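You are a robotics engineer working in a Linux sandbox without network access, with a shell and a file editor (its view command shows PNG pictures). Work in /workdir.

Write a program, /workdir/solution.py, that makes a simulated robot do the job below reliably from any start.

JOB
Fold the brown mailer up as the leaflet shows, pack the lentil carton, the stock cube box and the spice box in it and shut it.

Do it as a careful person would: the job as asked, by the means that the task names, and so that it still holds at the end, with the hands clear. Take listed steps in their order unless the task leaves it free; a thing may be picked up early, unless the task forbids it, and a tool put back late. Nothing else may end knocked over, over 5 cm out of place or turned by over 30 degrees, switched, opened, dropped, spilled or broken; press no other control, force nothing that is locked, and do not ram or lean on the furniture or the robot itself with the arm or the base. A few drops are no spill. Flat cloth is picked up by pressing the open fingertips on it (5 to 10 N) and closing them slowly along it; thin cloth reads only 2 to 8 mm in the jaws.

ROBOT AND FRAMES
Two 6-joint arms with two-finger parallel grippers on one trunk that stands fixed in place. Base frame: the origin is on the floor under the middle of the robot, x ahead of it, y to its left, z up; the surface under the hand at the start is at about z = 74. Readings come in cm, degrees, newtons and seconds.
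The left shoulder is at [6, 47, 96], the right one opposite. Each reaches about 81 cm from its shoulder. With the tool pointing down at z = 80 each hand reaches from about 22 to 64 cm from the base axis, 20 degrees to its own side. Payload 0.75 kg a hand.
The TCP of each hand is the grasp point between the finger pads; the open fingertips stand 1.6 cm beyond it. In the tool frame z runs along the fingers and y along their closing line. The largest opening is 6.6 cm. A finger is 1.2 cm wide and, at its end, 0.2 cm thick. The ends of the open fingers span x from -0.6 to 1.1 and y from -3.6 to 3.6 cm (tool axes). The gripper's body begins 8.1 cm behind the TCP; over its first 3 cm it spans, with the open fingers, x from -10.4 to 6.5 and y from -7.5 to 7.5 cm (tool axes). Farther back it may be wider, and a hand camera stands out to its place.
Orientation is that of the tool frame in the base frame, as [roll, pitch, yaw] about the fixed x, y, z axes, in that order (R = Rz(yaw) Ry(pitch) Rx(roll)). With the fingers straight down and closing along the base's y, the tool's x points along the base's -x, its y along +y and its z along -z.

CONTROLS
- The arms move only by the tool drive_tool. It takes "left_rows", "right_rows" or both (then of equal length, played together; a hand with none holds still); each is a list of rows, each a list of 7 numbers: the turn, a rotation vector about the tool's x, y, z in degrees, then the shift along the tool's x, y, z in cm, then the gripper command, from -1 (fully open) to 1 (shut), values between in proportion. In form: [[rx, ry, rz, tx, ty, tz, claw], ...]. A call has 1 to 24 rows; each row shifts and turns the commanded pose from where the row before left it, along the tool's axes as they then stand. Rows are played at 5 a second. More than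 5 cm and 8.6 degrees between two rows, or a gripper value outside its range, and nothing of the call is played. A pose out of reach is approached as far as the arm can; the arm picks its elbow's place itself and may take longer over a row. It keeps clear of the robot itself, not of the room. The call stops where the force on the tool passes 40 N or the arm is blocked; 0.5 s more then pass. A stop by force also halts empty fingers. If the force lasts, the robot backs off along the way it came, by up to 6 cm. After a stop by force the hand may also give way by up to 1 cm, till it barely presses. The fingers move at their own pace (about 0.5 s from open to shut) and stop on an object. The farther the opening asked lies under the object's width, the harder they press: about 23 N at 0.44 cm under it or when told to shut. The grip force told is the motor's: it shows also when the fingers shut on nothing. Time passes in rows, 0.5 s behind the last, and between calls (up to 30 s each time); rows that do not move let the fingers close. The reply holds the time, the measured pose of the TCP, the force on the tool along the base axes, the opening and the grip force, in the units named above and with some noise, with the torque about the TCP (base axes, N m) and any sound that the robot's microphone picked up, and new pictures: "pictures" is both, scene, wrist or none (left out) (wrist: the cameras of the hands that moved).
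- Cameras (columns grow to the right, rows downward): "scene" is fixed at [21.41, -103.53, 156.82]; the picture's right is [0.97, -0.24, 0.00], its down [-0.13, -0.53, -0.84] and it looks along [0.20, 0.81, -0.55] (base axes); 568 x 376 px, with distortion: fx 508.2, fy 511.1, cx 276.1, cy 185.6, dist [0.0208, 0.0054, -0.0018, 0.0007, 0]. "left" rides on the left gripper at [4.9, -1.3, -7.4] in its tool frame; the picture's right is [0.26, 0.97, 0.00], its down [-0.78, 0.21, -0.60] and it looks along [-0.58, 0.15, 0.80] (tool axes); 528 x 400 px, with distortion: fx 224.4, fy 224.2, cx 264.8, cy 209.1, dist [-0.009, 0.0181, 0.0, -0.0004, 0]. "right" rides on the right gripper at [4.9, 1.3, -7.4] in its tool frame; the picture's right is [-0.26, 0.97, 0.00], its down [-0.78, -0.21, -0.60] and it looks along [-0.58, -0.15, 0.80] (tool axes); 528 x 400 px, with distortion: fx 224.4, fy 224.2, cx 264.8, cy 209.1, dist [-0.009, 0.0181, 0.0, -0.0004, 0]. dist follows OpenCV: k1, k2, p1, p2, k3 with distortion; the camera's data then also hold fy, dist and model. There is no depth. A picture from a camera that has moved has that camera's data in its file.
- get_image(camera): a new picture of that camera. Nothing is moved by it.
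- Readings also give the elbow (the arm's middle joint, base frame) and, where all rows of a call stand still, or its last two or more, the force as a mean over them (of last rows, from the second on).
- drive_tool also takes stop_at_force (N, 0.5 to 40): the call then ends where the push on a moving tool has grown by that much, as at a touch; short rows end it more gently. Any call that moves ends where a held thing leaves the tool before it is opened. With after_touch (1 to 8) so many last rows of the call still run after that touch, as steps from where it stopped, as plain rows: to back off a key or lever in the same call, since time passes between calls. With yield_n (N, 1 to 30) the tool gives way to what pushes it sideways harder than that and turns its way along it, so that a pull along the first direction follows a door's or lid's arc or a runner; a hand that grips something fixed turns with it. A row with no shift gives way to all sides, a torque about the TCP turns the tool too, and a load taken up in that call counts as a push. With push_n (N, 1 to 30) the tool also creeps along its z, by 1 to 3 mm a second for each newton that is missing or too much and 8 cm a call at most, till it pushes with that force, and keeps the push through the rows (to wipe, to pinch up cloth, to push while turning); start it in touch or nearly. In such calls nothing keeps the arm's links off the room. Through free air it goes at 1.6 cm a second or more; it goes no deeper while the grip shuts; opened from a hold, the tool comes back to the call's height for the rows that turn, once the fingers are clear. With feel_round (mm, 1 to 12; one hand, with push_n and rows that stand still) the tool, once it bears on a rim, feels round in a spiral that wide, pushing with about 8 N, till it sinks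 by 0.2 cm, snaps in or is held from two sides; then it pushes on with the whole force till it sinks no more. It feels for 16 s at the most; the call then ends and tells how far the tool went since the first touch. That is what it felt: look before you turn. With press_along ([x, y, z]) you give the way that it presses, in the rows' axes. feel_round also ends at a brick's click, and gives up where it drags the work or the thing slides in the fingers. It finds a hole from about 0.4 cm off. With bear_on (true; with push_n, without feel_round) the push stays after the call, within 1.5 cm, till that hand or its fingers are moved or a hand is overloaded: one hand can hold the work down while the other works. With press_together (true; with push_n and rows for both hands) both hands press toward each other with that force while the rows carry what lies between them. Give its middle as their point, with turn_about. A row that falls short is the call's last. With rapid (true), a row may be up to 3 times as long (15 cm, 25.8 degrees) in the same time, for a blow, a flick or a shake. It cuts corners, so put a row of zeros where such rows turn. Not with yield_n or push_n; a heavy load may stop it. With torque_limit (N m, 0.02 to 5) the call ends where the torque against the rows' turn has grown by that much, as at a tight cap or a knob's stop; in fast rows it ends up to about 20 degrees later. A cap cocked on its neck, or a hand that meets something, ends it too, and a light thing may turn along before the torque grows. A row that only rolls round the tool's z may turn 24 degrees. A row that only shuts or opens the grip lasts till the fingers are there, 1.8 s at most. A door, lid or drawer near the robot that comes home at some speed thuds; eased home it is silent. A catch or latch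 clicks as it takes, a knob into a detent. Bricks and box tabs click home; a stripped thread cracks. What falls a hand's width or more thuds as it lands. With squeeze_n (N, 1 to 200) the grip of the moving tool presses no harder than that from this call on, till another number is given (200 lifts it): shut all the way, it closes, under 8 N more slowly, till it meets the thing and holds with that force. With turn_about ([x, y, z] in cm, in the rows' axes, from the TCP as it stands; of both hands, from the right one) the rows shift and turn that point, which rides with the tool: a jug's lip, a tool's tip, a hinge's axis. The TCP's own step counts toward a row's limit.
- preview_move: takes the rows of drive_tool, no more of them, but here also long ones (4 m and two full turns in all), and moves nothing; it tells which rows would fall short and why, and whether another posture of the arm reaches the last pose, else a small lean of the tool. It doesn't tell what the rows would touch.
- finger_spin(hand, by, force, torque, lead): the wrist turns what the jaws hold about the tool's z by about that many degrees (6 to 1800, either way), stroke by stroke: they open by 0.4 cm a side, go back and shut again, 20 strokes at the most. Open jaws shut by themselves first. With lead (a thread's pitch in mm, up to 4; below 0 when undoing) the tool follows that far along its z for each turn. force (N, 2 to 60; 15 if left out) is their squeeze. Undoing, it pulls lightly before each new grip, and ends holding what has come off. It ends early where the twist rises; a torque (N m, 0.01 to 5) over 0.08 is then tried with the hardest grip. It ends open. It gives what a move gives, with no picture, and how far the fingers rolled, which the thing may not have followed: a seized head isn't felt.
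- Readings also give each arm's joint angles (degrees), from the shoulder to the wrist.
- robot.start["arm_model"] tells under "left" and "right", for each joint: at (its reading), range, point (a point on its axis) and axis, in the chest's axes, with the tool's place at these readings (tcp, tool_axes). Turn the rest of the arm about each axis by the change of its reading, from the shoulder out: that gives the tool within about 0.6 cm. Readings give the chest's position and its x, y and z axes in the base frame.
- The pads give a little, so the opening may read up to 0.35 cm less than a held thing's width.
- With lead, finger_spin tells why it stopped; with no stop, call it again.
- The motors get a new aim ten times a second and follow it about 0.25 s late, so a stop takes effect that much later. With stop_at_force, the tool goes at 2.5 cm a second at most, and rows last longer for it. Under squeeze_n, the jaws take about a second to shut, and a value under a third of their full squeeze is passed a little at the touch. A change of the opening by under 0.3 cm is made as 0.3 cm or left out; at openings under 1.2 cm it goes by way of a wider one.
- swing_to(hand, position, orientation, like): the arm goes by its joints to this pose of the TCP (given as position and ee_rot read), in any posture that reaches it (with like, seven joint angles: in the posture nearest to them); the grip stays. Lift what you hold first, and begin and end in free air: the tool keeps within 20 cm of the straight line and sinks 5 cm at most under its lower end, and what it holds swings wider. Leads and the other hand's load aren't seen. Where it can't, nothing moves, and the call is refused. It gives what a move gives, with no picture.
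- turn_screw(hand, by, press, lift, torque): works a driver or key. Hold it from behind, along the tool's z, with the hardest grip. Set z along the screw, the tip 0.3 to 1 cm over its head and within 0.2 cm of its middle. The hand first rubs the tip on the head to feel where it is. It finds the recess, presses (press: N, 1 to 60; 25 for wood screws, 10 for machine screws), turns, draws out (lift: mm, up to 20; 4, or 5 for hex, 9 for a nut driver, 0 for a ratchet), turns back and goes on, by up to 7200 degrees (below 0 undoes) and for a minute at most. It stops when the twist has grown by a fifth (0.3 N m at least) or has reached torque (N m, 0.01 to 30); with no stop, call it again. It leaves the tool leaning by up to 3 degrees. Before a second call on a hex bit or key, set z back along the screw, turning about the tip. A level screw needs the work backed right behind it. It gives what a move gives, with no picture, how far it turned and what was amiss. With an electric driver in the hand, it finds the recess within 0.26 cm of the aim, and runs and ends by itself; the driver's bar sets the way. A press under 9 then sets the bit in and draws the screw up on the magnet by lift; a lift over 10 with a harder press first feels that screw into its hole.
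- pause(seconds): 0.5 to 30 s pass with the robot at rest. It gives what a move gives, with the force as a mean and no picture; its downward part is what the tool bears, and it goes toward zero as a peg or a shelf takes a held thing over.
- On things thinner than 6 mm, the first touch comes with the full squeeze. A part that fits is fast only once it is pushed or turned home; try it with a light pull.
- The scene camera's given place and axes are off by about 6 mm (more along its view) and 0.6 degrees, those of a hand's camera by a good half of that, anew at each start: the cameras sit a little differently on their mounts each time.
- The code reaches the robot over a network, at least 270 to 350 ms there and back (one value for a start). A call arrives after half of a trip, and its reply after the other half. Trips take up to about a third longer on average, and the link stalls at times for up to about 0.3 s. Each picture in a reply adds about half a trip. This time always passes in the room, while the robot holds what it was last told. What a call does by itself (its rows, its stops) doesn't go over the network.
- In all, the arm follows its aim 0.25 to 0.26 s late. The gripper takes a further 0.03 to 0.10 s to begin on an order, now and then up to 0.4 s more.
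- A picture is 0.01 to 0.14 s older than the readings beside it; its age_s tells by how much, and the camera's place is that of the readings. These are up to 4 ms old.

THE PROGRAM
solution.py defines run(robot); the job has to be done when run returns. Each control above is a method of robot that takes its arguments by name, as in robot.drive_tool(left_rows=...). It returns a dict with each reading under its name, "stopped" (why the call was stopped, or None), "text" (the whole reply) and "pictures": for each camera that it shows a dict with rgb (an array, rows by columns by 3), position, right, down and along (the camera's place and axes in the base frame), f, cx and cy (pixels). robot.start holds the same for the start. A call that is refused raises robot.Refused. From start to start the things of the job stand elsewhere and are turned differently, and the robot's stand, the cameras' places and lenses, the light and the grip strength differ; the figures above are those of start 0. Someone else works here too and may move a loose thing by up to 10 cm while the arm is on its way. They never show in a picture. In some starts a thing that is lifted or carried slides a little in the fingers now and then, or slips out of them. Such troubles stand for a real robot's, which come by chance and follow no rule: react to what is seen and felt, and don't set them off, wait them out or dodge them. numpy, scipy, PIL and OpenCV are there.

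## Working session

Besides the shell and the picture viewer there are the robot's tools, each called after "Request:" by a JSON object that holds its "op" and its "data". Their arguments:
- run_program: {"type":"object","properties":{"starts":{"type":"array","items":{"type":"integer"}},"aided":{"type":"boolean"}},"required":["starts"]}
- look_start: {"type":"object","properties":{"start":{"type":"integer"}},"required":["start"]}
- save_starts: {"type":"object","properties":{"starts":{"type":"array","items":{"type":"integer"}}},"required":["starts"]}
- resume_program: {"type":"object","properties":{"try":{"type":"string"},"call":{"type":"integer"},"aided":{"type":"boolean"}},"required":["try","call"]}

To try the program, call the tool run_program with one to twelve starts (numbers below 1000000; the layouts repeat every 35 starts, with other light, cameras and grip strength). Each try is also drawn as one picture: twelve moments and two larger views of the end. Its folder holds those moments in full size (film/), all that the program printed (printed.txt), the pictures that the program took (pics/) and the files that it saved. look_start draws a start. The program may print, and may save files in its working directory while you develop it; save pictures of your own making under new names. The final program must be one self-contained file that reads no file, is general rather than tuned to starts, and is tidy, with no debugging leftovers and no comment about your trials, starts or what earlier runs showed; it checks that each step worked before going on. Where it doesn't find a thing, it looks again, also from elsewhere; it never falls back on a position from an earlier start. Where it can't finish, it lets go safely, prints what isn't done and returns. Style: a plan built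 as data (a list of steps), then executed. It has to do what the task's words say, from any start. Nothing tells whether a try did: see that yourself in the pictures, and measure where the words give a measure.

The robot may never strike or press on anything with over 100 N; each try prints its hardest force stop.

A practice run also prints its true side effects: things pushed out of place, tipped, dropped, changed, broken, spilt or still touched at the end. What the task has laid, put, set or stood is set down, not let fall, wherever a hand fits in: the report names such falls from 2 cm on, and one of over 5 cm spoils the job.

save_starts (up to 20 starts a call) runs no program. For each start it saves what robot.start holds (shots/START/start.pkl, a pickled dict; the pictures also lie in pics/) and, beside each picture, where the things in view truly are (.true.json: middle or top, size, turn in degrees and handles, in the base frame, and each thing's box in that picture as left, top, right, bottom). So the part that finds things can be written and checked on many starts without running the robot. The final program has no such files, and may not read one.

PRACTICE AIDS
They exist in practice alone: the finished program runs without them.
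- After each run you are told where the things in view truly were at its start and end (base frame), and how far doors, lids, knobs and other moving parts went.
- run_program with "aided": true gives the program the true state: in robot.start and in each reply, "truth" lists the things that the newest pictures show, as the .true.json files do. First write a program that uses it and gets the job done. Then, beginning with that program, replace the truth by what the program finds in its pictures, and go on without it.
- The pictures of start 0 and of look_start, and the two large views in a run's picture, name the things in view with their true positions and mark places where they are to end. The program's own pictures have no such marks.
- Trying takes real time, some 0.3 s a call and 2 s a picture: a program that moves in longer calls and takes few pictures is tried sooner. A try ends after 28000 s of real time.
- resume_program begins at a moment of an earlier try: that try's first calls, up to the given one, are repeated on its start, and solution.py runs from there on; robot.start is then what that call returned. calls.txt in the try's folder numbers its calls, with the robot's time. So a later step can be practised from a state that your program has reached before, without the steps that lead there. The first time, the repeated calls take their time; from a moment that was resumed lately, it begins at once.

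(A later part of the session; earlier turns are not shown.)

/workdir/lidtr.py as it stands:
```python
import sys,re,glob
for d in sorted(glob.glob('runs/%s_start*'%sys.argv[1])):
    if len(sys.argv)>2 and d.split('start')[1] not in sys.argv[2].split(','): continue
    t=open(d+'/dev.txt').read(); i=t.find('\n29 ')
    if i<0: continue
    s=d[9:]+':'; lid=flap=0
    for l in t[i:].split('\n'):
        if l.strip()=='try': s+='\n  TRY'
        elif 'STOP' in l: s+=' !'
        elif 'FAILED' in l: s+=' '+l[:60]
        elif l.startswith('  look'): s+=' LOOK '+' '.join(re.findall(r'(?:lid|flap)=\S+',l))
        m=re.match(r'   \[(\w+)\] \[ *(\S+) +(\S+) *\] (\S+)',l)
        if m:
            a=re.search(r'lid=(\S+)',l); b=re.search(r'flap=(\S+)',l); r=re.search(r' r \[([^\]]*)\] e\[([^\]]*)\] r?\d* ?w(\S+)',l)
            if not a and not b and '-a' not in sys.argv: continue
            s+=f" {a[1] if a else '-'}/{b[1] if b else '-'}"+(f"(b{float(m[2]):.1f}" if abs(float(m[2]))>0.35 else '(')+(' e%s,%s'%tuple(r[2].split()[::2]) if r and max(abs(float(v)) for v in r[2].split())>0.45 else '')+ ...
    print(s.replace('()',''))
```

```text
truly, parts that move: brown mailer left wall top turns from 90 (shut) to 0 (open) degrees: 0 at the start, -0.2 to 98.7 on the way, 91.1 at the end; brown mailer left inner wall turns from 90 (shut) to 0 (open) degrees: 0 at the start, 0 to 110.7 on the way, 88.1 at the end; brown mailer left outer wall turns from 90 (shut) to 0 (open) degrees: -0 at the start, -0.2 to 90.6 on the way, 89.5 at the end; brown mailer left back ear turns from 90 (shut) to 0 (open) degrees: 0 at the start, -38.6 to 163.3 on the way, 89.7 at the end; brown mailer left front ear turns from 90 (shut) to 0 (open) degrees: -0 at the start, -29.5 to 166 on the way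, 89.5 at the end; brown mailer right outer wall turns from 90 (shut) to 0 (open) degrees: -0 at the start, -0.2 to 90.5 on the way, 89.6 at the end; brown mailer right front ear turns from 90 (shut) to 0 (open) degrees: -0 at the start, -36.3 to 158 on the way, 89.5 at the end; brown mailer right wall top turns from 90 (shut) to 0 (open) degrees: 0 at the start, 0 to 98.1 on the way, 80.5 at the end
done

start 115: the program ran to its end; ended at 1423 s after 725 calls; force stops 0; side effects: none; picture: runs/076_start115/film.png
truly, at the start (base frame, cm): brown mailer middle [34.5, 0.3, 74.1], turned -95.0 degrees; lentil carton middle [38.6, 26.8, 74.9], turned -67.0 degrees; brown mailer inside top [34.9, 0.2, 74.3], turned -95.0 degrees; stock cube box middle [50.7, 20.0, 74.9], turned -111.0 degrees; spice box middle [51.0, -30.0, 74.9], turned -73.0 degrees; brown mailer right back ear middle [42.1, -12.6, 74.1], turned to 0.0 degrees (shut 90.0, open 0.0); brown mailer left inner wall middle [36.3, 19.4, 74.1], turned to 0.0 degrees (shut 90.0, open 0.0); brown mailer right wall top middle [33.1, -15.6, 74.1], turned to 0.0 degrees (shut 90.0, open 0.0); brown mailer right outer wall middle [33.4, -12.4, 74.1], turned to -0.0 degrees (shut 90.0, open 0.0); brown mailer right inner wall middle [32.8, -18.8, 74.1], turned to 0.0 degrees (shut 90.0, open 0.0); brown mailer left wall top middle [36.0, 16.2, 74.1], turned to 0.0 degrees (shut 90.0, open 0.0); brown mailer left back ear middle [44.3, 11.5, 74.1], turned to 0.0 degrees (shut 90.0, open 0.0); brown mailer left outer wall middle [35.7, 13.0, 74.1], turned to -0.0 degrees (shut 90.0, open 0.0); brown mailer right lid wing middle [51.0, -12.1, 74.1], turned to 0.0 degrees (shut 90.0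, open 0.0); brown mailer right front ear middle [24.8, -11.0, 74.1], turned to -0.0 degrees (shut 90.0, open 0.0); brown mailer back wall middle [43.3, -0.5, 74.1], turned to -0.0 degrees (shut 90.0, open 0.0)
truly, at the end (base frame, cm): brown mailer left wall top middle [39.1, 10.5, 80.0], turned to 82.7 degrees (shut 90.0, open 0.0); brown mailer right wall top middle [39.0, -8.5, 80.0], turned to 84.4 degrees (shut 90.0, open 0.0); brown mailer left outer wall middle [39.1, 10.9, 77.1], turned to 89.6 degrees (shut 90.0, open 0.0); brown mailer right outer wall middle [39.0, -8.8, 77.1], turned to 89.5 degrees (shut 90.0, open 0.0); brown mailer left inner wall middle [39.1, 10.1, 77.2], turned to 96.6 degrees (shut 90.0, open 0.0); brown mailer right inner wall middle [39.0, -8.1, 77.2], turned to 94.8 degrees (shut 90.0, open 0.0); brown mailer left lid wing middle [39.2, 9.6, 77.6], turned to 94.2 degrees (shut 90.0, open 0.0); brown mailer right lid wing middle [39.0, -7.5, 77.6], turned to 95.4 degrees (shut 90.0, open 0.0); brown mailer lid middle [39.1, 1.0, 79.7], turned to 91.5 degrees (shut 90.0, open 0.0); brown mailer front wall middle [33.1, 1.0, 77.0], turned to 89.4 degrees (shut 90.0, open 0.0); brown mailer tuck flap middle [33.4, 1.0, 76.9], turned to 88.0 degrees (shut 90.0, open 0.0); eight-sided hub middle [26.0, -43.5, 77.9], turned -90.0 degrees; brown mailer back wall middle [44.9, 1.0, 77.1], turned to 90.8 degrees (shut 90.0, open 0.0); marble foot middle [40.0, -43.5, 76.7], turned -90.0 degrees; yoghurt maker cover middle [34.2, 51.1, 79.6], turned 180.0 degrees; square post middle [54.5, -48.0, 75.2], turned -98.0 degrees
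truly, parts that move: brown mailer right back ear turns from 90 (shut) to 0 (open) degrees: 0 at the start, -17.1 to 161.5 on the way, 89.5 at the end; brown mailer left inner wall turns from 90 (shut) to 0 (open) degrees: 0 at the start, 0 to 109.3 on the way, 96.6 at the end; brown mailer right wall top turns from 90 (shut) to 0 (open) degrees: 0 at the start, -0.1 to 98.3 on the way, 84.4 at the end; brown mailer right outer wall turns from 90 (shut) to 0 (open) degrees: -0 at the start, -0.2 to 90.5 on the way, 89.5 at the end; brown mailer right inner wall turns from 90 (shut) to 0 (open) degrees: 0 at the start, 0 to 108.8 on the way, 94.8 at the end; brown mailer left wall top turns from 90 (shut) to 0 (open) degrees: 0 at the start, -0.1 to 98.7 on the way, 82.7 at the end; brown mailer left back ear turns from 90 (shut) to 0 (open) degrees: 0 at the start, -39.8 to 161.3 on the way, 89.5 at the end; brown mailer left outer wall turns from 90 (shut) to 0 (open) degrees: -0 at the start, -0.2 to 90.6 on the way, 89.6 at the end
done

start 116: the program ran to its end; ended at 1374 s after 667 calls; force stops 0; side effects: none; picture: runs/076_start116/film.png
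truly, at the start (base frame, cm): brown mailer middle [33.0, 0.4, 74.1], turned -112.0 degrees; lentil carton middle [39.3, 28.5, 74.9], turned -56.0 degrees; brown mailer inside top [33.4, 0.2, 74.3], turned -112.0 degrees; stock cube box middle [54.8, 17.4, 74.9], turned -68.0 degrees; spice box middle [49.9, -24.4, 74.9], turned -124.0 degrees; brown mailer left front ear middle [29.6, 14.8, 74.1], turned to -0.0 degrees (shut 90.0, open 0.0); brown mailer left outer wall middle [37.9, 12.1, 74.1], turned to -0.0 degrees (shut 90.0, open 0.0); brown mailer left wall top middle [39.1, 15.1, 74.1], turned to 0.0 degrees (shut 90.0, open 0.0); brown mailer left inner wall middle [40.3, 18.1, 74.1], turned to 0.0 degrees (shut 90.0, open 0.0); brown mailer front wall middle [24.9, 3.7, 74.1], turned to 0.0 degrees (shut 90.0, open 0.0); brown mailer right back ear middle [36.4, -14.1, 74.1], turned to 0.0 degrees (shut 90.0, open 0.0); brown mailer right outer wall middle [28.2, -11.4, 74.1], turned to -0.0 degrees (shut 90.0, open 0.0); brown mailer left back ear middle [45.6, 8.2, 74.1], turned to 0.0 degrees (shut 90.0, open 0.0); brown mailer right wall top middle [26.9, -14.4, 74.1], turned to 0.0 degrees (shut 90.0, open 0.0); brown mailer right inner wall middle [25.7, -17.4, 74.1], turned to 0.0 degrees (shut 90.0, open 0.0); brown mailer back wall middle [41.2, -3.0, 74.1], turned to -0.0 degrees (shut 90.0, open 0.0)
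truly, at the end (base frame, cm): brown mailer right wall top middle [39.6, -8.2, 80.0], turned to 82.5 degrees (shut 90.0, open 0.0); brown mailer left wall top middle [39.1, 10.8, 80.0], turned to 89.3 degrees (shut 90.0, open 0.0); brown mailer right outer wall middle [39.6, -8.6, 77.1], turned to 89.6 degrees (shut 90.0, open 0.0); brown mailer right inner wall middle [39.6, -7.8, 77.2], turned to 96.7 degrees (shut 90.0, open 0.0); brown mailer left outer wall middle [39.1, 11.1, 77.1], turned to 89.5 degrees (shut 90.0, open 0.0); brown mailer right lid wing middle [39.6, -7.0, 77.7], turned to 99.5 degrees (shut 90.0, open 0.0); brown mailer left lid wing middle [39.1, 9.9, 77.7], turned to 93.2 degrees (shut 90.0, open 0.0); brown mailer left inner wall middle [39.1, 10.4, 77.1], turned to 90.0 degrees (shut 90.0, open 0.0); eight-sided hub middle [26.0, -38.5, 77.9], turned -90.0 degrees; brown mailer lid middle [39.4, 1.3, 79.8], turned to 90.6 degrees (shut 90.0, open 0.0); brown mailer tuck flap middle [33.7, 1.2, 77.1], turned to 89.0 degrees (shut 90.0, open 0.0); brown mailer front wall middle [33.4, 1.1, 77.0], turned to 89.5 degrees (shut 90.0, open 0.0); marble foot middle [40.0, -38.5, 76.7], turned -90.0 degrees; brown mailer back wall middle [45.2, 1.4, 77.1], turned to 90.9 degrees (shut 90.0, open 0.0); yoghurt maker cover middle [34.2, 56.0, 79.6], turned 180.0 degrees; square post middle [54.5, -43.0, 75.2], turned -98.0 degrees
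truly, parts that move: brown mailer left front ear turns from 90 (shut) to 0 (open) degrees: -0 at the start, -31.9 to 162.9 on the way, 89.5 at the end; brown mailer left outer wall turns from 90 (shut) to 0 (open) degrees: -0 at the start, -0.2 to 90.5 on the way, 89.5 at the end; brown mailer left wall top turns from 90 (shut) to 0 (open) degrees: 0 at the start, -0.2 to 98.7 on the way, 89.3 at the end; brown mailer left inner wall turns from 90 (shut) to 0 (open) degrees: 0 at the start, 0 to 109.8 on the way, 90 at the end; brown mailer front wall turns from 90 (shut) to 0 (open) degrees: 0 at the start, 0 to 149.2 on the way, 89.5 at the end; brown mailer right back ear turns from 90 (shut) to 0 (open) degrees: 0 at the start, -18.5 to 162.1 on the way, 89.5 at the end; brown mailer right outer wall turns from 90 (shut) to 0 (open) degrees: -0 at the start, -0.2 to 90.5 on the way, 89.6 at the end; brown mailer left back ear turns from 90 (shut) to 0 (open) degrees: 0 at the start, -40.4 to 160.8 on the way, 89.5 at the end
done

start 117: the program ran to its end; ended at 1451 s after 739 calls; force stops 0; side effects: none; picture: runs/076_start117/film.png
truly, at the start (base frame, cm): brown mailer middle [34.4, -7.7, 74.1], turned -82.0 degrees; lentil carton middle [41.2, 31.1, 74.9], turned -86.0 degrees; brown mailer inside top [34.8, -7.6, 74.3], turned -82.0 degrees; stock cube box middle [55.3, 14.3, 74.9], turned -67.0 degrees; spice box middle [58.9, -24.2, 74.9], turned -91.0 degrees; brown mailer left inner wall middle [31.8, 11.3, 74.1], turned to 0.0 degrees (shut 90.0, open 0.0); brown mailer left wall top middle [32.2, 8.1, 74.1], turned to 0.0 degrees (shut 90.0, open 0.0); brown mailer left outer wall middle [32.7, 4.9, 74.1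], turned to -0.0 degrees (shut 90.0, open 0.0); brown mailer right outer wall middle [36.2, -20.3, 74.1], turned to -0.0 degrees (shut 90.0, open 0.0); brown mailer right front ear middle [27.5, -20.9, 74.1], turned to -0.0 degrees (shut 90.0, open 0.0); brown mailer left back ear middle [41.3, 5.5, 74.1], turned to 0.0 degrees (shut 90.0, open 0.0); brown mailer front wall middle [25.7, -8.9, 74.1], turned to 0.0 degrees (shut 90.0, open 0.0); brown mailer right wall top middle [36.6, -23.5, 74.1], turned to 0.0 degrees (shut 90.0, open 0.0); brown mailer left front ear middle [24.2, 3.1, 74.1], turned to -0.0 degrees (shut 90.0, open 0.0); brown mailer right inner wall middle [37.1, -26.7, 74.1], turned to 0.0 degrees (shut 90.0, open 0.0); brown mailer right back ear middle [44.7, -18.5, 74.1], turned to 0.0 degrees (shut 90.0, open 0.0)
truly, at the end (base frame, cm): brown mailer left wall top middle [38.8, 10.9, 79.9], turned to 90.9 degrees (shut 90.0, open 0.0); brown mailer right wall top middle [39.3, -8.1, 80.0], turned to 80.4 degrees (shut 90.0, open 0.0); brown mailer left outer wall middle [38.8, 11.2, 77.1], turned to 89.5 degrees (shut 90.0, open 0.0); brown mailer right outer wall middle [39.3, -8.5, 77.1], turned to 89.6 degrees (shut 90.0, open 0.0); brown mailer left inner wall middle [38.8, 10.5, 77.1], turned to 88.4 degrees (shut 90.0, open 0.0); brown mailer left lid wing middle [38.9, 10.0, 77.6], turned to 93.1 degrees (shut 90.0, open 0.0); brown mailer right inner wall middle [39.3, -7.8, 77.2], turned to 98.8 degrees (shut 90.0, open 0.0); brown mailer right lid wing middle [39.3, -7.1, 77.6], turned to 96.1 degrees (shut 90.0, open 0.0); eight-sided hub middle [26.0, -38.5, 77.9], turned -90.0 degrees; brown mailer lid middle [39.2, 1.4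, 79.7], turned to 91.4 degrees (shut 90.0, open 0.0); brown mailer front wall middle [33.1, 1.2, 77.0], turned to 89.3 degrees (shut 90.0, open 0.0); brown mailer tuck flap middle [33.5, 1.2, 77.0], turned to 88.1 degrees (shut 90.0, open 0.0); marble foot middle [40.0, -38.5, 76.7], turned -90.0 degrees; brown mailer back wall middle [44.9, 1.5, 77.1], turned to 90.7 degrees (shut 90.0, open 0.0); yoghurt maker cover middle [34.2, 56.0, 79.6], turned 180.0 degrees; square post middle [54.5, -43.0, 75.2], turned -98.0 degrees
truly, parts that move: brown mailer left inner wall turns from 90 (shut) to 0 (open) degrees: 0 at the start, 0 to 109.4 on the way, 88.4 at the end; brown mailer left wall top turns from 90 (shut) to 0 (open) degrees: 0 at the start, 0 to 98.7 on the way, 90.9 at the end; brown mailer left outer wall turns from 90 (shut) to 0 (open) degrees: -0 at the start, -0.2 to 90.6 on the way, 89.5 at the end; brown mailer right outer wall turns from 90 (shut) to 0 (open) degrees: -0 at the start, -0.2 to 90.5 on the way, 89.6 at the end; brown mailer right front ear turns from 90 (shut) to 0 (open) degrees: -0 at the start, -36.9 to 158.7 on the way, 89.5 at the end; brown mailer left back ear turns from 90 (shut) to 0 (open) degrees: 0 at the start, -38.1 to 163.4 on the way, 89.5 at the end; brown mailer front wall turns from 90 (shut) to 0 (open) degrees: 0 at the start, 0 to 149.5 on the way, 89.3 at the end; brown mailer right wall top turns from 90 (shut) to 0 (open) degrees: 0 at the start, -0.1 to 98.1 on the way, 80.4 at the end
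done

start 118: the program ran to its end; ended at 1329 s after 666 calls; force stops 0; side effects: none; picture: runs/076_start118/film.png
truly, at the start (base frame, cm): brown mailer middle [29.5, -2.7, 74.1], turned -66.0 degrees; lentil carton middle [40.3, 29.2, 74.9], turned -92.0 degrees; brown mailer inside top [29.9, -2.5, 74.3], turned -66.0 degrees; stock cube box middle [62.0, 10.6, 74.9], turned -76.0 degrees; spice box middle [48.1, -25.2, 74.9], turned -70.0 degrees; brown mailer right outer wall middle [34.8, -14.3, 74.1], turned to -0.0 degrees (shut 90.0, open 0.0); brown mailer right wall top middle [36.1, -17.3, 74.1], turned to 0.0 degrees (shut 90.0, open 0.0); brown mailer right back ear middle [42.4, -10.2, 74.1], turned to 0.0 degrees (shut 90.0, open 0.0); brown mailer left back ear middle [32.5, 11.9, 74.1], turned to 0.0 degrees (shut 90.0, open 0.0); brown mailer right front ear middle [26.6, -17.3, 74.1], turned to -0.0 degrees (shut 90.0, open 0.0); brown mailer right inner wall middle [37.4, -20.2, 74.1], turned to 0.0 degrees (shut 90.0, open 0.0); brown mailer back wall middle [37.6, 0.9, 74.1], turned to -0.0 degrees (shut 90.0, open 0.0); brown mailer left lid wing middle [41.1, 14.4, 74.1], turned to 0.0 degrees (shut 90.0, open 0.0); brown mailer left outer wall middle [24.3, 8.9, 74.1], turned to -0.0 degrees (shut 90.0, open 0.0); brown mailer front wall middle [21.5, -6.3, 74.1], turned to 0.0 degrees (shut 90.0, open 0.0); brown mailer left wall top middle [23.0, 11.9, 74.1], turned to 0.0 degrees (shut 90.0, open 0.0)
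truly, at the end (base frame, cm): brown mailer right wall top middle [38.6, -8.0, 80.0], turned to 81.8 degrees (shut 90.0, open 0.0); brown mailer left wall top middle [39.3, 11.0, 79.9], turned to 93.0 degrees (shut 90.0, open 0.0); brown mailer right outer wall middle [38.6, -8.3, 77.1], turned to 89.6 degrees (shut 90.0, open 0.0); brown mailer right inner wall middle [38.6, -7.6, 77.2], turned to 97.4 degrees (shut 90.0, open 0.0); brown mailer right lid wing middle [38.7, -7.0, 77.6], turned to 95.8 degrees (shut 90.0, open 0.0); brown mailer left outer wall middle [39.4, 11.4, 77.1], turned to 89.5 degrees (shut 90.0, open 0.0); brown mailer left inner wall middle [39.3, 10.6, 77.1], turned to 86.3 degrees (shut 90.0, open 0.0); brown mailer left lid wing middle [39.3, 10.1, 77.6], turned to 94.3 degrees (shut 90.0, open 0.0); brown mailer lid middle [39.0, 1.5, 79.7], turned to 91.1 degrees (shut 90.0, open 0.0); eight-sided hub middle [26.0, -38.5, 77.9], turned -90.0 degrees; brown mailer front wall middle [33.0, 1.7, 77.0], turned to 89.2 degrees (shut 90.0, open 0.0); brown mailer tuck flap middle [33.3, 1.7, 76.9], turned to 88.5 degrees (shut 90.0, open 0.0); marble foot middle [40.0, -38.5, 76.7], turned -90.0 degrees; brown mailer back wall middle [44.8, 1.3, 77.1], turned to 91.2 degrees (shut 90.0, open 0.0); yoghurt maker cover middle [34.2, 56.0, 79.6], turned 180.0 degrees; square post middle [54.5, -43.0, 75.2], turned -98.0 degrees
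truly, parts that move: brown mailer right outer wall turns from 90 (shut) to 0 (open) degrees: -0 at the start, -0.2 to 90.5 on the way, 89.6 at the end; brown mailer right wall top turns from 90 (shut) to 0 (open) degrees: 0 at the start, -0.1 to 98.8 on the way, 81.8 at the end; brown mailer right back ear turns from 90 (shut) to 0 (open) degrees: 0 at the start, -16.1 to 161.5 on the way, 89.5 at the end; brown mailer left back ear turns from 90 (shut) to 0 (open) degrees: 0 at the start, -39.2 to 166.3 on the way, 89.5 at the end; brown mailer right front ear turns from 90 (shut) to 0 (open) degrees: -0 at the start, -36.9 to 157.8 on the way, 89.5 at the end; brown mailer right inner wall turns from 90 (shut) to 0 (open) degrees: 0 at the start, 0 to 107.9 on the way, 97.4 at the end; brown mailer back wall turns from 90 (shut) to 0 (open) degrees: -0 at the start, -0.1 to 149.1 on the way, 91.2 at the end; brown mailer left lid wing turns from 90 (shut) to 0 (open) degrees: 0 at the start, 0 to 163.8 on the way, 94.3 at the end
done

start 119: the program ran to its end; ended at 1299 s after 628 calls; force stops 1, the hardest at 40 N; side effects: none; picture: runs/076_start119/film.png
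truly, at the start (base frame, cm): brown mailer middle [30.8, -5.0, 74.1], turned -89.0 degrees; lentil carton middle [47.6, 31.2, 74.9], turned -108.0 degrees; brown mailer inside top [31.2, -5.0, 74.3], turned -89.0 degrees; stock cube box middle [53.2, 22.5, 74.9], turned -101.0 degrees; spice box middle [52.0, -25.6, 74.9], turned -78.0 degrees; brown mailer right back ear middle [39.7, -16.9, 74.1], turned to 0.0 degrees (shut 90.0, open 0.0); brown mailer right outer wall middle [31.1, -17.7, 74.1], turned to -0.0 degrees (shut 90.0, open 0.0); brown mailer right wall top middle [31.1, -21.0, 74.1], turned to 0.0 degrees (shut 90.0, open 0.0); brown mailer right lid wing middle [48.6, -15.5, 74.1], turned to 0.0 degrees (shut 90.0, open 0.0); brown mailer back wall middle [39.6, -4.8, 74.1], turned to -0.0 degrees (shut 90.0, open 0.0); brown mailer right inner wall middle [31.2, -24.2, 74.1], turned to 0.0 degrees (shut 90.0, open 0.0); brown mailer lid middle [48.3, -4.7, 74.1], turned to -0.0 degrees (shut 90.0, open 0.0); brown mailer right front ear middle [22.4, -17.3, 74.1], turned to -0.0 degrees (shut 90.0, open 0.0); brown mailer front wall middle [22.1, -5.2, 74.1], turned to 0.0 degrees (shut 90.0, open 0.0); brown mailer left inner wall middle [30.5, 14.2, 74.1], turned to 0.0 degrees (shut 90.0, open 0.0); brown mailer left wall top middle [30.5, 11.0, 74.1], turned to 0.0 degrees (shut 90.0, open 0.0)
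truly, at the end (base frame, cm): brown mailer right wall top middle [37.5, -8.6, 80.0], turned to 82.8 degrees (shut 90.0, open 0.0); brown mailer left wall top middle [38.0, 10.5, 80.0], turned to 88.6 degrees (shut 90.0, open 0.0); brown mailer right outer wall middle [37.5, -8.9, 77.1], turned to 89.6 degrees (shut 90.0, open 0.0); brown mailer right inner wall middle [37.5, -8.2, 77.2], turned to 96.5 degrees (shut 90.0, open 0.0); brown mailer right lid wing middle [37.5, -7.5, 77.6], turned to 95.4 degrees (shut 90.0, open 0.0); brown mailer left outer wall middle [38.0, 10.8, 77.1], turned to 89.5 degrees (shut 90.0, open 0.0); brown mailer left inner wall middle [38.0, 10.1, 77.1], turned to 90.7 degrees (shut 90.0, open 0.0); brown mailer left lid wing middle [37.9, 9.6, 77.6], turned to 93.0 degrees (shut 90.0, open 0.0); eight-sided hub middle [26.0, -38.5, 77.9], turned -90.0 degrees; brown mailer lid middle [37.8, 1.0, 79.7], turned to 91.0 degrees (shut 90.0, open 0.0); brown mailer front wall middle [31.8, 1.1, 77.0], turned to 89.1 degrees (shut 90.0, open 0.0); brown mailer tuck flap middle [32.1, 1.1, 76.9], turned to 88.6 degrees (shut 90.0, open 0.0); marble foot middle [40.0, -38.5, 76.7], turned -90.0 degrees; brown mailer back wall middle [43.6, 0.8, 77.1], turned to 91.3 degrees (shut 90.0, open 0.0); yoghurt maker cover middle [34.2, 56.0, 79.6], turned 180.0 degrees; square post middle [54.5, -43.0, 75.2], turned -98.0 degrees
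truly, parts that move: brown mailer right back ear turns from 90 (shut) to 0 (open) degrees: 0 at the start, -15.9 to 161.7 on the way, 89.5 at the end; brown mailer right outer wall turns from 90 (shut) to 0 (open) degrees: -0 at the start, -0.2 to 90.5 on the way, 89.6 at the end; brown mailer right wall top turns from 90 (shut) to 0 (open) degrees: 0 at the start, -0.1 to 99.1 on the way, 82.8 at the end; brown mailer right lid wing turns from 90 (shut) to 0 (open) degrees: 0 at the start, -2.3 to 165.5 on the way, 95.4 at the end; brown mailer back wall turns from 90 (shut) to 0 (open) degrees: -0 at the start, -0 to 149 on the way, 91.3 at the end; brown mailer right inner wall turns from 90 (shut) to 0 (open) degrees: 0 at the start, 0 to 110.1 on the way, 96.5 at the end; brown mailer lid turns from 90 (shut) to 0 (open) degrees: -0 at the start, -4.8 to 91 on the way, 91 at the end; brown mailer right front ear turns from 90 (shut) to 0 (open) degrees: -0 at the start, -36.9 to 159.1 on the way, 89.5 at the end
done

start 106: the program ran to its end; ended at 1297 s after 644 calls; force stops 0; side effects: none; picture: runs/076_start106/film.png
truly, at the start (base frame, cm): brown mailer middle [31.2, -1.5, 74.1], turned -68.0 degrees; lentil carton middle [43.7, 27.7, 74.9], turned -89.0 degrees; brown mailer inside top [31.6, -1.4, 74.3], turned -68.0 degrees; stock cube box middle [53.2, 21.8, 74.9], turned -88.0 degrees; spice box middle [54.1, -15.7, 74.9], turned -126.0 degrees; brown mailer right outer wall middle [36.1, -13.3, 74.1], turned to -0.0 degrees (shut 90.0, open 0.0); brown mailer right wall top middle [37.3, -16.3, 74.1], turned to 0.0 degrees (shut 90.0, open 0.0); brown mailer right front ear middle [27.8, -16.0, 74.1],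 turned to -0.0 degrees (shut 90.0, open 0.0); brown mailer left lid wing middle [43.3, 15.2, 74.1], turned to 0.0 degrees (shut 90.0, open 0.0); brown mailer right back ear middle [43.8, -9.4, 74.1], turned to 0.0 degrees (shut 90.0, open 0.0); brown mailer right inner wall middle [38.5, -19.2, 74.1], turned to 0.0 degrees (shut 90.0, open 0.0); brown mailer front wall middle [23.1, -4.9, 74.1], turned to 0.0 degrees (shut 90.0, open 0.0); brown mailer back wall middle [39.3, 1.9, 74.1], turned to -0.0 degrees (shut 90.0, open 0.0); brown mailer left back ear middle [34.6, 13.0, 74.1], turned to 0.0 degrees (shut 90.0, open 0.0); brown mailer right lid wing middle [51.6, -4.8, 74.1], turned to 0.0 degrees (shut 90.0, open 0.0); brown mailer lid middle [47.3, 5.1, 74.1], turned to -0.0 degrees (shut 90.0, open 0.0)
truly, at the end (base frame, cm): brown mailer right wall top middle [39.5, -7.9, 80.0], turned to 82.8 degrees (shut 90.0, open 0.0); brown mailer left wall top middle [39.5, 11.1, 80.0], turned to 82.7 degrees (shut 90.0, open 0.0); brown mailer right outer wall middle [39.5, -8.3, 77.1], turned to 89.6 degrees (shut 90.0, open 0.0); brown mailer left outer wall middle [39.5, 11.5, 77.1], turned to 89.6 degrees (shut 90.0, open 0.0); brown mailer right inner wall middle [39.5, -7.5, 77.2], turned to 96.4 degrees (shut 90.0, open 0.0); brown mailer right lid wing middle [39.5, -6.9, 77.6], turned to 96.2 degrees (shut 90.0, open 0.0); brown mailer left inner wall middle [39.5, 10.7, 77.2], turned to 96.6 degrees (shut 90.0, open 0.0); brown mailer left lid wing middle [39.5, 10.1, 77.6], turned to 94.6 degrees (shut 90.0, open 0.0); eight-sided hub middle [26.0, -38.5, 77.9], turned -90.0 degrees; brown mailer lid middle [39.5, 1.6, 79.7], turned to 91.0 degrees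 (shut 90.0, open 0.0); brown mailer front wall middle [33.5, 1.6, 77.0], turned to 89.1 degrees (shut 90.0, open 0.0); brown mailer tuck flap middle [33.8, 1.6, 76.9], turned to 88.6 degrees (shut 90.0, open 0.0); marble foot middle [40.0, -38.5, 76.7], turned -90.0 degrees; brown mailer back wall middle [45.3, 1.6, 77.1], turned to 91.3 degrees (shut 90.0, open 0.0); yoghurt maker cover middle [34.2, 56.0, 79.6], turned 180.0 degrees; square post middle [54.5, -43.0, 75.2], turned -98.0 degrees
truly, parts that move: brown mailer right outer wall turns from 90 (shut) to 0 (open) degrees: -0 at the start, -0.2 to 90.6 on the way, 89.6 at the end; brown mailer right wall top turns from 90 (shut) to 0 (open) degrees: 0 at the start, -0.2 to 98.2 on the way, 82.8 at the end; brown mailer right front ear turns from 90 (shut) to 0 (open) degrees: -0 at the start, -37.1 to 161.4 on the way, 89.5 at the end; brown mailer left lid wing turns from 90 (shut) to 0 (open) degrees: 0 at the start, 0 to 164.5 on the way, 94.6 at the end; brown mailer right back ear turns from 90 (shut) to 0 (open) degrees: 0 at the start, -17.7 to 162.8 on the way, 89.5 at the end; brown mailer right inner wall turns from 90 (shut) to 0 (open) degrees: 0 at the start, 0 to 108.9 on the way, 96.4 at the end; brown mailer front wall turns from 90 (shut) to 0 (open) degrees: 0 at the start, 0 to 149.1 on the way, 89.1 at the end; brown mailer back wall turns from 90 (shut) to 0 (open) degrees: -0 at the start, -0 to 149.7 on the way, 91.3 at the end
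done

start 107: the program ran to its end; ended at 1363 s after 679 calls; force stops 0; side effects: none; picture: runs/076_start107/film.png
truly, at the start (base frame, cm): brown mailer middle [28.7, -0.3, 74.1], turned -72.0 degrees; lentil carton middle [52.8, 27.2, 74.9], turned -98.0 degrees; brown mailer inside top [29.1, -0.2, 74.3], turned -72.0 degrees; stock cube box middle [58.7, 16.8, 74.9], turned -73.0 degrees; spice box middle [57.2, -24.7, 74.9], turned -84.0 degrees; brown mailer left back ear middle [33.2, 13.9, 74.1], turned to 0.0 degrees (shut 90.0, open 0.0); brown mailer left outer wall middle [24.7, 11.8, 74.1], turned to -0.0 degrees (shut 90.0, open 0.0); brown mailer left wall top middle [23.7, 14.9, 74.1], turned to 0.0 degrees (shut 90.0, open 0.0); brown mailer left lid wing middle [42.0, 15.4, 74.1], turned to 0.0 degrees (shut 90.0, open 0.0); brown mailer left inner wall middle [22.8, 18.0, 74.1], turned to 0.0 degrees (shut 90.0, open 0.0); brown mailer back wall middle [37.1, 2.4, 74.1], turned to -0.0 degrees (shut 90.0, open 0.0); brown mailer right outer wall middle [32.6, -12.4, 74.1], turned to -0.0 degrees (shut 90.0, open 0.0); brown mailer right wall top middle [33.6, -15.5, 74.1], turned to 0.0 degrees (shut 90.0, open 0.0); brown mailer right back ear middle [40.6, -9.1, 74.1], turned to 0.0 degrees (shut 90.0, open 0.0); brown mailer right inner wall middle [34.6, -18.5, 74.1], turned to 0.0 degrees (shut 90.0, open 0.0); brown mailer lid middle [45.3, 5.1, 74.1], turned to -0.0 degrees (shut 90.0, open 0.0)
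truly, at the end (base frame, cm): brown mailer right wall top middle [39.2, -8.7, 80.0], turned to 83.5 degrees (shut 90.0, open 0.0); brown mailer left wall top middle [39.2, 10.3, 79.9], turned to 91.0 degrees (shut 90.0, open 0.0); brown mailer right outer wall middle [39.2, -9.0, 77.1], turned to 89.6 degrees (shut 90.0, open 0.0); brown mailer left outer wall middle [39.2, 10.7, 77.1], turned to 89.5 degrees (shut 90.0, open 0.0); brown mailer right inner wall middle [39.2, -8.3, 77.2], turned to 95.8 degrees (shut 90.0, open 0.0); brown mailer right lid wing middle [39.3, -7.5, 77.6], turned to 99.2 degrees (shut 90.0, open 0.0); brown mailer left inner wall middle [39.2, 10.0, 77.1], turned to 88.3 degrees (shut 90.0, open 0.0); brown mailer left lid wing middle [39.2, 9.4, 77.6], turned to 93.5 degrees (shut 90.0, open 0.0); eight-sided hub middle [26.0, -38.5, 77.9], turned -90.0 degrees; brown mailer lid middle [39.3, 0.8, 79.7], turned to 91.3 degrees (shut 90.0, open 0.0); brown mailer front wall middle [33.3, 0.8, 77.0], turned to 89.4 degrees (shut 90.0, open 0.0); brown mailer tuck flap middle [33.6, 0.8, 76.9], turned to 88.3 degrees (shut 90.0, open 0.0); marble foot middle [40.0, -38.5, 76.7], turned -90.0 degrees; brown mailer back wall middle [45.1, 0.8, 77.1], turned to 91.0 degrees (shut 90.0, open 0.0); yoghurt maker cover middle [34.2, 56.0, 79.6], turned 180.0 degrees; square post middle [54.5, -43.0, 75.2], turned -98.0 degrees
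truly, parts that move: brown mailer left back ear turns from 90 (shut) to 0 (open) degrees: 0 at the start, -39 to 163.7 on the way, 89.5 at the end; brown mailer left outer wall turns from 90 (shut) to 0 (open) degrees: -0 at the start, -0.2 to 90.6 on the way, 89.5 at the end; brown mailer left wall top turns from 90 (shut) to 0 (open) degrees: 0 at the start, 0 to 98.5 on the way, 91 at the end; brown mailer left lid wing turns from 90 (shut) to 0 (open) degrees: 0 at the start, 0 to 162.7 on the way, 93.5 at the end; brown mailer left inner wall turns from 90 (shut) to 0 (open) degrees: 0 at the start, 0 to 110.9 on the way, 88.3 at the end; brown mailer back wall turns from 90 (shut) to 0 (open) degrees: -0 at the start, -0 to 148.7 on the way, 91 at the end; brown mailer right outer wall turns from 90 (shut) to 0 (open) degrees: -0 at the start, -0.2 to 90.5 on the way, 89.6 at the end; brown mailer right wall top turns from 90 (shut) to 0 (open) degrees: 0 at the start, 0 to 98.8 on the way, 83.5 at the end
done

start 120: the program ran to its end; ended at 1431 s after 743 calls; force stops 0; side effects: none; picture: runs/076_start120/film.png
truly, at the start (base frame, cm): brown mailer middle [32.6, -7.4, 74.1], turned -62.0 degrees; lentil carton middle [42.2, 30.7, 74.9], turned -53.0 degrees; brown mailer inside top [33.0, -7.2, 74.3], turned -62.0 degrees; stock cube box middle [42.4, 18.3, 74.9], turned -99.0 degrees; spice box middle [56.9, -23.3, 74.9], turned -75.0 degrees; brown mailer front wall middle [24.9, -11.5, 74.1], turned to 0.0 degrees (shut 90.0, open 0.0); brown mailer right outer wall middle [38.6, -18.7, 74.1], turned to -0.0 degrees (shut 90.0, open 0.0); brown mailer back wall middle [40.4, -3.3, 74.1], turned to -0.0 degrees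 (shut 90.0, open 0.0); brown mailer left lid wing middle [43.1, 10.4, 74.1], turned to 0.0 degrees (shut 90.0, open 0.0); brown mailer right front ear middle [30.7, -22.2, 74.1], turned to -0.0 degrees (shut 90.0, open 0.0); brown mailer right wall top middle [40.1, -21.5, 74.1], turned to 0.0 degrees (shut 90.0, open 0.0); brown mailer right back ear middle [46.0, -14.0, 74.1], turned to 0.0 degrees (shut 90.0, open 0.0); brown mailer left back ear middle [34.6, 7.3, 74.1], turned to 0.0 degrees (shut 90.0, open 0.0); brown mailer right inner wall middle [41.6, -24.3, 74.1], turned to 0.0 degrees (shut 90.0, open 0.0); brown mailer left outer wall middle [26.7, 3.8, 74.1], turned to -0.0 degrees (shut 90.0, open 0.0); brown mailer left inner wall middle [23.6, 9.5, 74.1], turned to 0.0 degrees (shut 90.0, open 0.0)
truly, at the end (base frame, cm): brown mailer left wall top middle [39.4, 10.4, 79.9], turned to 90.8 degrees (shut 90.0, open 0.0); brown mailer right wall top middle [40.0, -8.6, 80.0], turned to 82.1 degrees (shut 90.0, open 0.0); brown mailer left outer wall middle [39.4, 10.7, 77.1], turned to 89.5 degrees (shut 90.0, open 0.0); brown mailer right outer wall middle [40.1, -9.0, 77.1], turned to 89.6 degrees (shut 90.0, open 0.0); brown mailer left inner wall middle [39.5, 10.0, 77.1], turned to 88.5 degrees (shut 90.0, open 0.0); brown mailer left lid wing middle [39.5, 9.4, 77.6], turned to 95.0 degrees (shut 90.0, open 0.0); brown mailer right inner wall middle [40.0, -8.2, 77.2], turned to 97.2 degrees (shut 90.0, open 0.0); brown mailer right lid wing middle [40.1, -7.5, 77.6], turned to 96.9 degrees (shut 90.0, open 0.0); eight-sided hub middle [26.0, -38.5, 77.9], turned -90.0 degrees; brown mailer lid middle [39.8, 0.9, 79.7], turned to 91.5 degrees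 (shut 90.0, open 0.0); brown mailer front wall middle [33.8, 0.7, 77.0], turned to 89.5 degrees (shut 90.0, open 0.0); brown mailer tuck flap middle [34.1, 0.7, 77.0], turned to 88.0 degrees (shut 90.0, open 0.0); marble foot middle [40.0, -38.5, 76.7], turned -90.0 degrees; brown mailer back wall middle [45.6, 1.1, 77.1], turned to 90.7 degrees (shut 90.0, open 0.0); square post middle [54.5, -43.0, 75.2], turned -98.0 degrees; yoghurt maker cover middle [34.2, 56.0, 79.6], turned 180.0 degrees
truly, parts that move: brown mailer front wall turns from 90 (shut) to 0 (open) degrees: 0 at the start, 0 to 149.3 on the way, 89.5 at the end; brown mailer right outer wall turns from 90 (shut) to 0 (open) degrees: -0 at the start, -0.2 to 90.5 on the way, 89.6 at the end; brown mailer back wall turns from 90 (shut) to 0 (open) degrees: -0 at the start, -0 to 148.4 on the way, 90.7 at the end; brown mailer left lid wing turns from 90 (shut) to 0 (open) degrees: 0 at the start, -0.2 to 164.9 on the way, 95 at the end; brown mailer right front ear turns from 90 (shut) to 0 (open) degrees: -0 at the start, -37.3 to 157.6 on the way, 89.5 at the end; brown mailer right wall top turns from 90 (shut) to 0 (open) degrees: 0 at the start, 0 to 98.8 on the way, 82.1 at the end; brown mailer right back ear turns from 90 (shut) to 0 (open) degrees: 0 at the start, -14.2 to 161.8 on the way, 89.5 at the end; brown mailer left back ear turns from 90 (shut) to 0 (open) degrees: 0 at the start, -38.1 to 163.6 on the way, 89.5 at the end
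done

start 121: the program ran to its end; ended at 1430 s after 723 calls; force stops 0; side effects: none; picture: runs/076_start121/film.png
truly, at the start (base frame, cm): brown mailer middle [29.2, -1.9, 74.1], turned -108.0 degrees; lentil carton middle [48.4, 29.4, 74.9], turned -96.0 degrees; brown mailer inside top [29.6, -2.0, 74.3], turned -108.0 degrees; stock cube box middle [61.2, 17.0, 74.9], turned -71.0 degrees; spice box middle [55.7, -24.5, 74.9], turned -79.0 degrees; brown mailer left inner wall middle [35.2, 16.3, 74.1], turned to 0.0 degrees (shut 90.0, open 0.0); brown mailer left wall top middle [34.2, 13.3, 74.1], turned to 0.0 degrees (shut 90.0, open 0.0); brown mailer left outer wall middle [33.2, 10.2, 74.1], turned to -0.0 degrees (shut 90.0, open 0.0); brown mailer left back ear middle [41.2, 6.9, 74.1], turned to 0.0 degrees (shut 90.0, open 0.0); brown mailer left front ear middle [24.7, 12.3, 74.1], turned to -0.0 degrees (shut 90.0, open 0.0); brown mailer left lid wing middle [49.2, 2.9, 74.1], turned to 0.0 degrees (shut 90.0, open 0.0); brown mailer right outer wall middle [25.2, -14.0, 74.1], turned to -0.0 degrees (shut 90.0, open 0.0); brown mailer right wall top middle [24.2, -17.1, 74.1], turned to 0.0 degrees (shut 90.0, open 0.0); brown mailer right back ear middle [33.6, -16.1, 74.1], turned to 0.0 degrees (shut 90.0, open 0.0); brown mailer right front ear middle [17.2, -10.7, 74.1], turned to -0.0 degrees (shut 90.0, open 0.0); brown mailer back wall middle [37.6, -4.7, 74.1], turned to -0.0 degrees (shut 90.0, open 0.0)
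truly, at the end (base frame, cm): brown mailer left wall top middle [38.0, 10.7, 79.9], turned to 93.1 degrees (shut 90.0, open 0.0); brown mailer right wall top middle [38.3, -8.4, 80.0], turned to 81.4 degrees (shut 90.0, open 0.0); brown mailer left outer wall middle [38.0, 11.0, 77.1], turned to 89.5 degrees (shut 90.0, open 0.0); brown mailer right outer wall middle [38.3, -8.7, 77.1], turned to 89.6 degrees (shut 90.0, open 0.0); brown mailer left lid wing middle [38.0, 9.7, 77.7], turned to 95.0 degrees (shut 90.0, open 0.0); brown mailer left inner wall middle [38.0, 10.3, 77.1], turned to 86.2 degrees (shut 90.0, open 0.0); brown mailer right inner wall middle [38.3, -8.0, 77.2], turned to 97.8 degrees (shut 90.0, open 0.0); brown mailer right lid wing middle [38.3, -7.3, 77.7], turned to 96.9 degrees (shut 90.0, open 0.0); eight-sided hub middle [26.0, -38.5, 77.9], turned -90.0 degrees; brown mailer lid middle [38.2, 1.2, 79.8], turned to 90.9 degrees (shut 90.0, open 0.0); brown mailer tuck flap middle [32.5, 1.1, 77.1], turned to 88.7 degrees (shut 90.0, open 0.0); brown mailer front wall middle [32.2, 1.1, 77.0], turned to 89.8 degrees (shut 90.0, open 0.0); marble foot middle [40.0, -38.5, 76.7], turned -90.0 degrees; brown mailer back wall middle [44.0, 1.2, 77.1], turned to 90.6 degrees (shut 90.0, open 0.0); yoghurt maker cover middle [34.2, 56.0, 79.6], turned 180.0 degrees; square post middle [54.5, -43.0, 75.2], turned -98.0 degrees
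truly, parts that move: brown mailer left inner wall turns from 90 (shut) to 0 (open) degrees: 0 at the start, 0 to 110 on the way, 86.2 at the end; brown mailer left wall top turns from 90 (shut) to 0 (open) degrees: 0 at the start, 0 to 98.6 on the way, 93.1 at the end; brown mailer left outer wall turns from 90 (shut) to 0 (open) degrees: -0 at the start, -0.2 to 90.6 on the way, 89.5 at the end; brown mailer left back ear turns from 90 (shut) to 0 (open) degrees: 0 at the start, -37.7 to 164.6 on the way, 89.8 at the end; brown mailer left front ear turns from 90 (shut) to 0 (open) degrees: -0 at the start, -27.8 to 163.4 on the way, 89.8 at the end; brown mailer left lid wing turns from 90 (shut) to 0 (open) degrees: 0 at the start, 0 to 165.3 on the way, 95 at the end; brown mailer right outer wall turns from 90 (shut) to 0 (open) degrees: -0 at the start, -0.2 to 90.5 on the way, 89.6 at the end; brown mailer right wall top turns from 90 (shut) to 0 (open) degrees: 0 at the start, 0 to 98.4 on the way, 81.4 at the end
done
```

```bash
cd /workdir && python3 lidtr.py 076 | cut -c1-330; for s in runs/076_*; do echo "$s: $(grep -c FORCED $s/dev.txt) $(awk '/^[0-9]+ [a-z]/{st=$1} /^  try/{n[st]++} /FAILED|refused|STOP/&&!/held thing/{print "   ["st"] " substr($0,1,150)} END{for(k in n) if(n[k]>1) printf "%s x%d; ",k,n[k]}' $s/dev.txt)"; done
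```

```text
start106:
  TRY 6/116 47/127 68/127 70/126 68/103( e0.6,0.4) 85/94 91/89 91/- LOOK lid=93/91 flap=84/89
start107:
  TRY 7/102(b-0.5) ! 48/116(b-0.4 e-0.3,0.7) 72/116(b-0.4 e-0.7,0.) 73/115( e-0.5,-0.1) 72/102(b0.4) 86/94(b0.4) 91/88(b0.4) 91/88(b0.4) LOOK lid=115/91 flap=94/88
start112:
  TRY 7/102 56/85 77/80 76/76 70/63(b1.0) 85/-(b1.0) 86/51(b1.0) 86/50(b1.0) 87/45(b1.0) 54/50(b0.9) LOOK lid=55/54 flap=49/50
  TRY 62/52 69/54 71/75 70/82 68/90 66/95( e0.,-0.7) 61/100(b0.6) -/108(b0.6) -/103(b2.0) 66/64(b3.9 e0.9,-0.5) 68/64(b3.9 e0.9,-0.5) 71/64(b3.9 e0.9,-0.4) 73/64(b3.9 e0.8,-0.2) 76/64(b3.9 e0.6,-0.2) 77/64(b3.9 e0.5,-0.3) 77/64(b3.9 e0.5,-0.4) 77/64(b3.9 e0.5,-0.4) 75/64(b3.8) 70/64(b4.4) 68/64(b4.8) 73/64(b4.9) 76/64(b5.2) 78/6
  TRY 61/- 70/- 69/72 69/80 67/88 63/97 59/106 -/111 -/116 ! 59/116(b0.5) 62/116(b0.5) 67/116(b0.5) 72/109(b0.5 e-0.4,-0.5) 76/112(b0.5 e-0.3,-0.5) 76/111(b0.6 e-0.3,-0.5) 76/111(b0.6 e-0.3,-0.5) 76/111(b0.6 e-0.3,-0.5) 76/99(b1.0) 76/99(b1.0) 76/99(b1.0) 81/97(b1.0) 88/92(b1.0) 91/89(b1.0) 92/88(b1.0) 92/88(b1.0) 92/88(b1.0) LO
start113:
  TRY 5/112 50/116( e-0.3,0.7) 73/116( e-0.5,0.) 73/116( e-0.6,-0.1) 73/101(b0.5) 86/94(b0.5) 91/88(b0.5) 91/88(b0.5) LOOK lid=86/91 flap=88/88
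start114:
  TRY 4/110 47/90 71/86 72/85 69/64(b0.7) 85/-(b0.7) 86/53(b0.7) 86/50(b0.7) 87/47(b0.7) 54/51(b0.7) LOOK lid=55/54 flap=50/51
  TRY 63/- 69/54 68/74 69/85 68/92 65/94 60/104 -/112 -/119 -/122 62/122 66/122 71/122 74/122 75/121 74/121 75/121 73/101(b0.7) 73/101(b0.7) 73/101(b0.7) 80/97(b0.7) 88/92(b0.7) 92/88(b0.7) 92/88(b0.7) 92/88(b0.7) 92/88(b0.7) LOOK lid=106/92 flap=90/88
start115:
  TRY 4/114 46/94( e0.4,0.5) 72/88 72/87 70/66 85/- 86/53 86/50 87/45( e0.5,0.3) -/52 LOOK lid=55/54 flap=51/52
  TRY 64/- 70/- 70/72 70/83 69/90 65/96 60/105 -/112 52/124 -/119 63/118(b0.4) 67/118(b0.4) 72/118(b0.4) 74/117(b0.4) 74/117(b0.4) 74/117(b0.4) 74/117(b0.4) 73/101(b0.5) 73/101(b0.5) 73/101(b0.5) 82/96(b0.5) 87/92(b0.5) 92/88(b0.5) 92/88(b0.5) 92/88(b0.5) 92/88(b0.5) LOOK lid=89/92 flap=90/88
start116:
  TRY 4/114 ! 48/116( e-0.3,0.7) 72/116( e-0.5,-0.) 73/115 72/102(b0.5) 86/93(b0.5) 90/89(b0.5) 91/89(b0.5) LOOK lid=98/91 flap=90/89
start117:
  TRY 6/104 52/89 71/88 71/87 70/64 85/- 86/52 86/51 87/47 54/51 LOOK lid=55/54 flap=48/51
  TRY 63/- 70/52 70/73 71/83 69/89 66/95 60/105 -/113( e0.1,-0.5) -/116( e-0.1,-0.5) 60/119 63/119( e0.1,-0.5) 67/118 71/117 74/117 74/117 74/117 74/117 74/100(b0.4) 74/100(b0.4) 74/100(b0.4) 81/97(b0.4) 87/93(b0.4) 91/88(b0.4) 91/88(b0.4) 91/88(b0.4) 91/88(b0.4) LOOK lid=86/91 flap=88/88
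start118:
  TRY 4/109 46/118( e-0.2,0.6) 71/118( e-0.5,-0.) 71/118( e-0.5,-0.1) 68/103( e0.5,0.2) 85/94 90/90 91/- LOOK lid=86/91 flap=86/88
start119:
  TRY 5/116 46/127( e0.1,0.6) 69/127 70/127 65/103(b-0.7 e0.5,0.4) 86/94(b-0.7) 91/89(b-0.7) 91/89(b-0.7) LOOK lid=92/91 flap=84/89
start120:
  TRY 6/100 53/84 72/86 72/85 70/64(b0.6) 84/-(b0.6) 86/53(b0.6) 86/51(b0.6) 87/45(b0.6) 54/51(b0.6) LOOK lid=56/54 flap=47/51
  TRY -/51 -/51 -/51 -/51 -/51 -/51 -/51 62/51 68/51 67/77 69/85 68/92 65/95 60/103 -/111 -/117 -/118 62/118 67/118 71/118(b0.4) 74/118(b0.4) 74/117(b0.4) 74/117(b0.4) 74/117(b0.4) 73/101(b0.5) 73/101(b0.5) 73/101(b0.5) 80/98(b0.4) 86/93(b0.4) 91/88(b0.4) 92/88(b0.4) 92/88(b0.4) 92/88(b0.4) LOOK lid=106/92 flap=90/88
start121:
  TRY 12/63(b-0.4) 68/-(b-0.4 e0.5,-0.1) 86/49(b-0.4 e0.5,0.4) 87/47(b-0.4) 72/-(b-0.7) 85/-(b-0.7) 86/54(b-0.7) 86/49(b-0.7) 87/47(b-0.7) 54/52(b-0.7) LOOK lid=55/54 flap=50/52
  TRY 63/- 69/53 69/77 69/83 67/91 64/96 60/103 -/114 -/120 -/119 62/119 66/119 70/118 73/118 73/117 73/117 73/117 73/101(b0.6) 73/101(b0.6) 73/101(b0.6) 80/98(b0.6) 86/93(b0.6) 91/89(b0.6) 91/89(b0.6) 91/89(b0.6) 91/89(b0.6) LOOK lid=86/91 flap=87/89
runs/076_start106: 0    [15]     refused swing_to it found no way there; nothing moved
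10 x2; 24 x2; 
runs/076_start107: 0 10 x2; 24 x2; 
runs/076_start112: 1    [3]   FAILED: the spice box is not between the fingers
3 x2; 10 x2; 29 x3; 
runs/076_start113: 0    [8]     # 161 STOP stopped in row 7 (left hand): the force on the tool passed its ['lift_edge:1445']
   [8]   FAILED: stopped in row 7 (left hand): the force on the tool passed its limit at 40 N (the readings are from 
   [23]   FAILED: the spice box is no longer where it was
23 x2; 
runs/076_start114: 1 10 x2; 29 x2; 
runs/076_start115: 1 24 x3; 29 x2; 
runs/076_start116: 0 4 x2; 10 x2; 24 x2; 
runs/076_start117: 1 10 x2; 29 x2; 
runs/076_start118: 0 19 x2; 
runs/076_start119: 0    [7]     # 141 STOP stopped in row 2 (left hand): the force on the tool passed its ['lift_edge:1447']
   [7]   FAILED: stopped in row 2 (left hand): the force on the tool passed its limit at 40 N (the readings are from 
20 x2; 
runs/076_start120: 1    [1]   FAILED: the lentil carton is no longer where it was
1 x2; 10 x2; 29 x2; 
runs/076_start121: 0 4 x2; 10 x2; 29 x2; 
```

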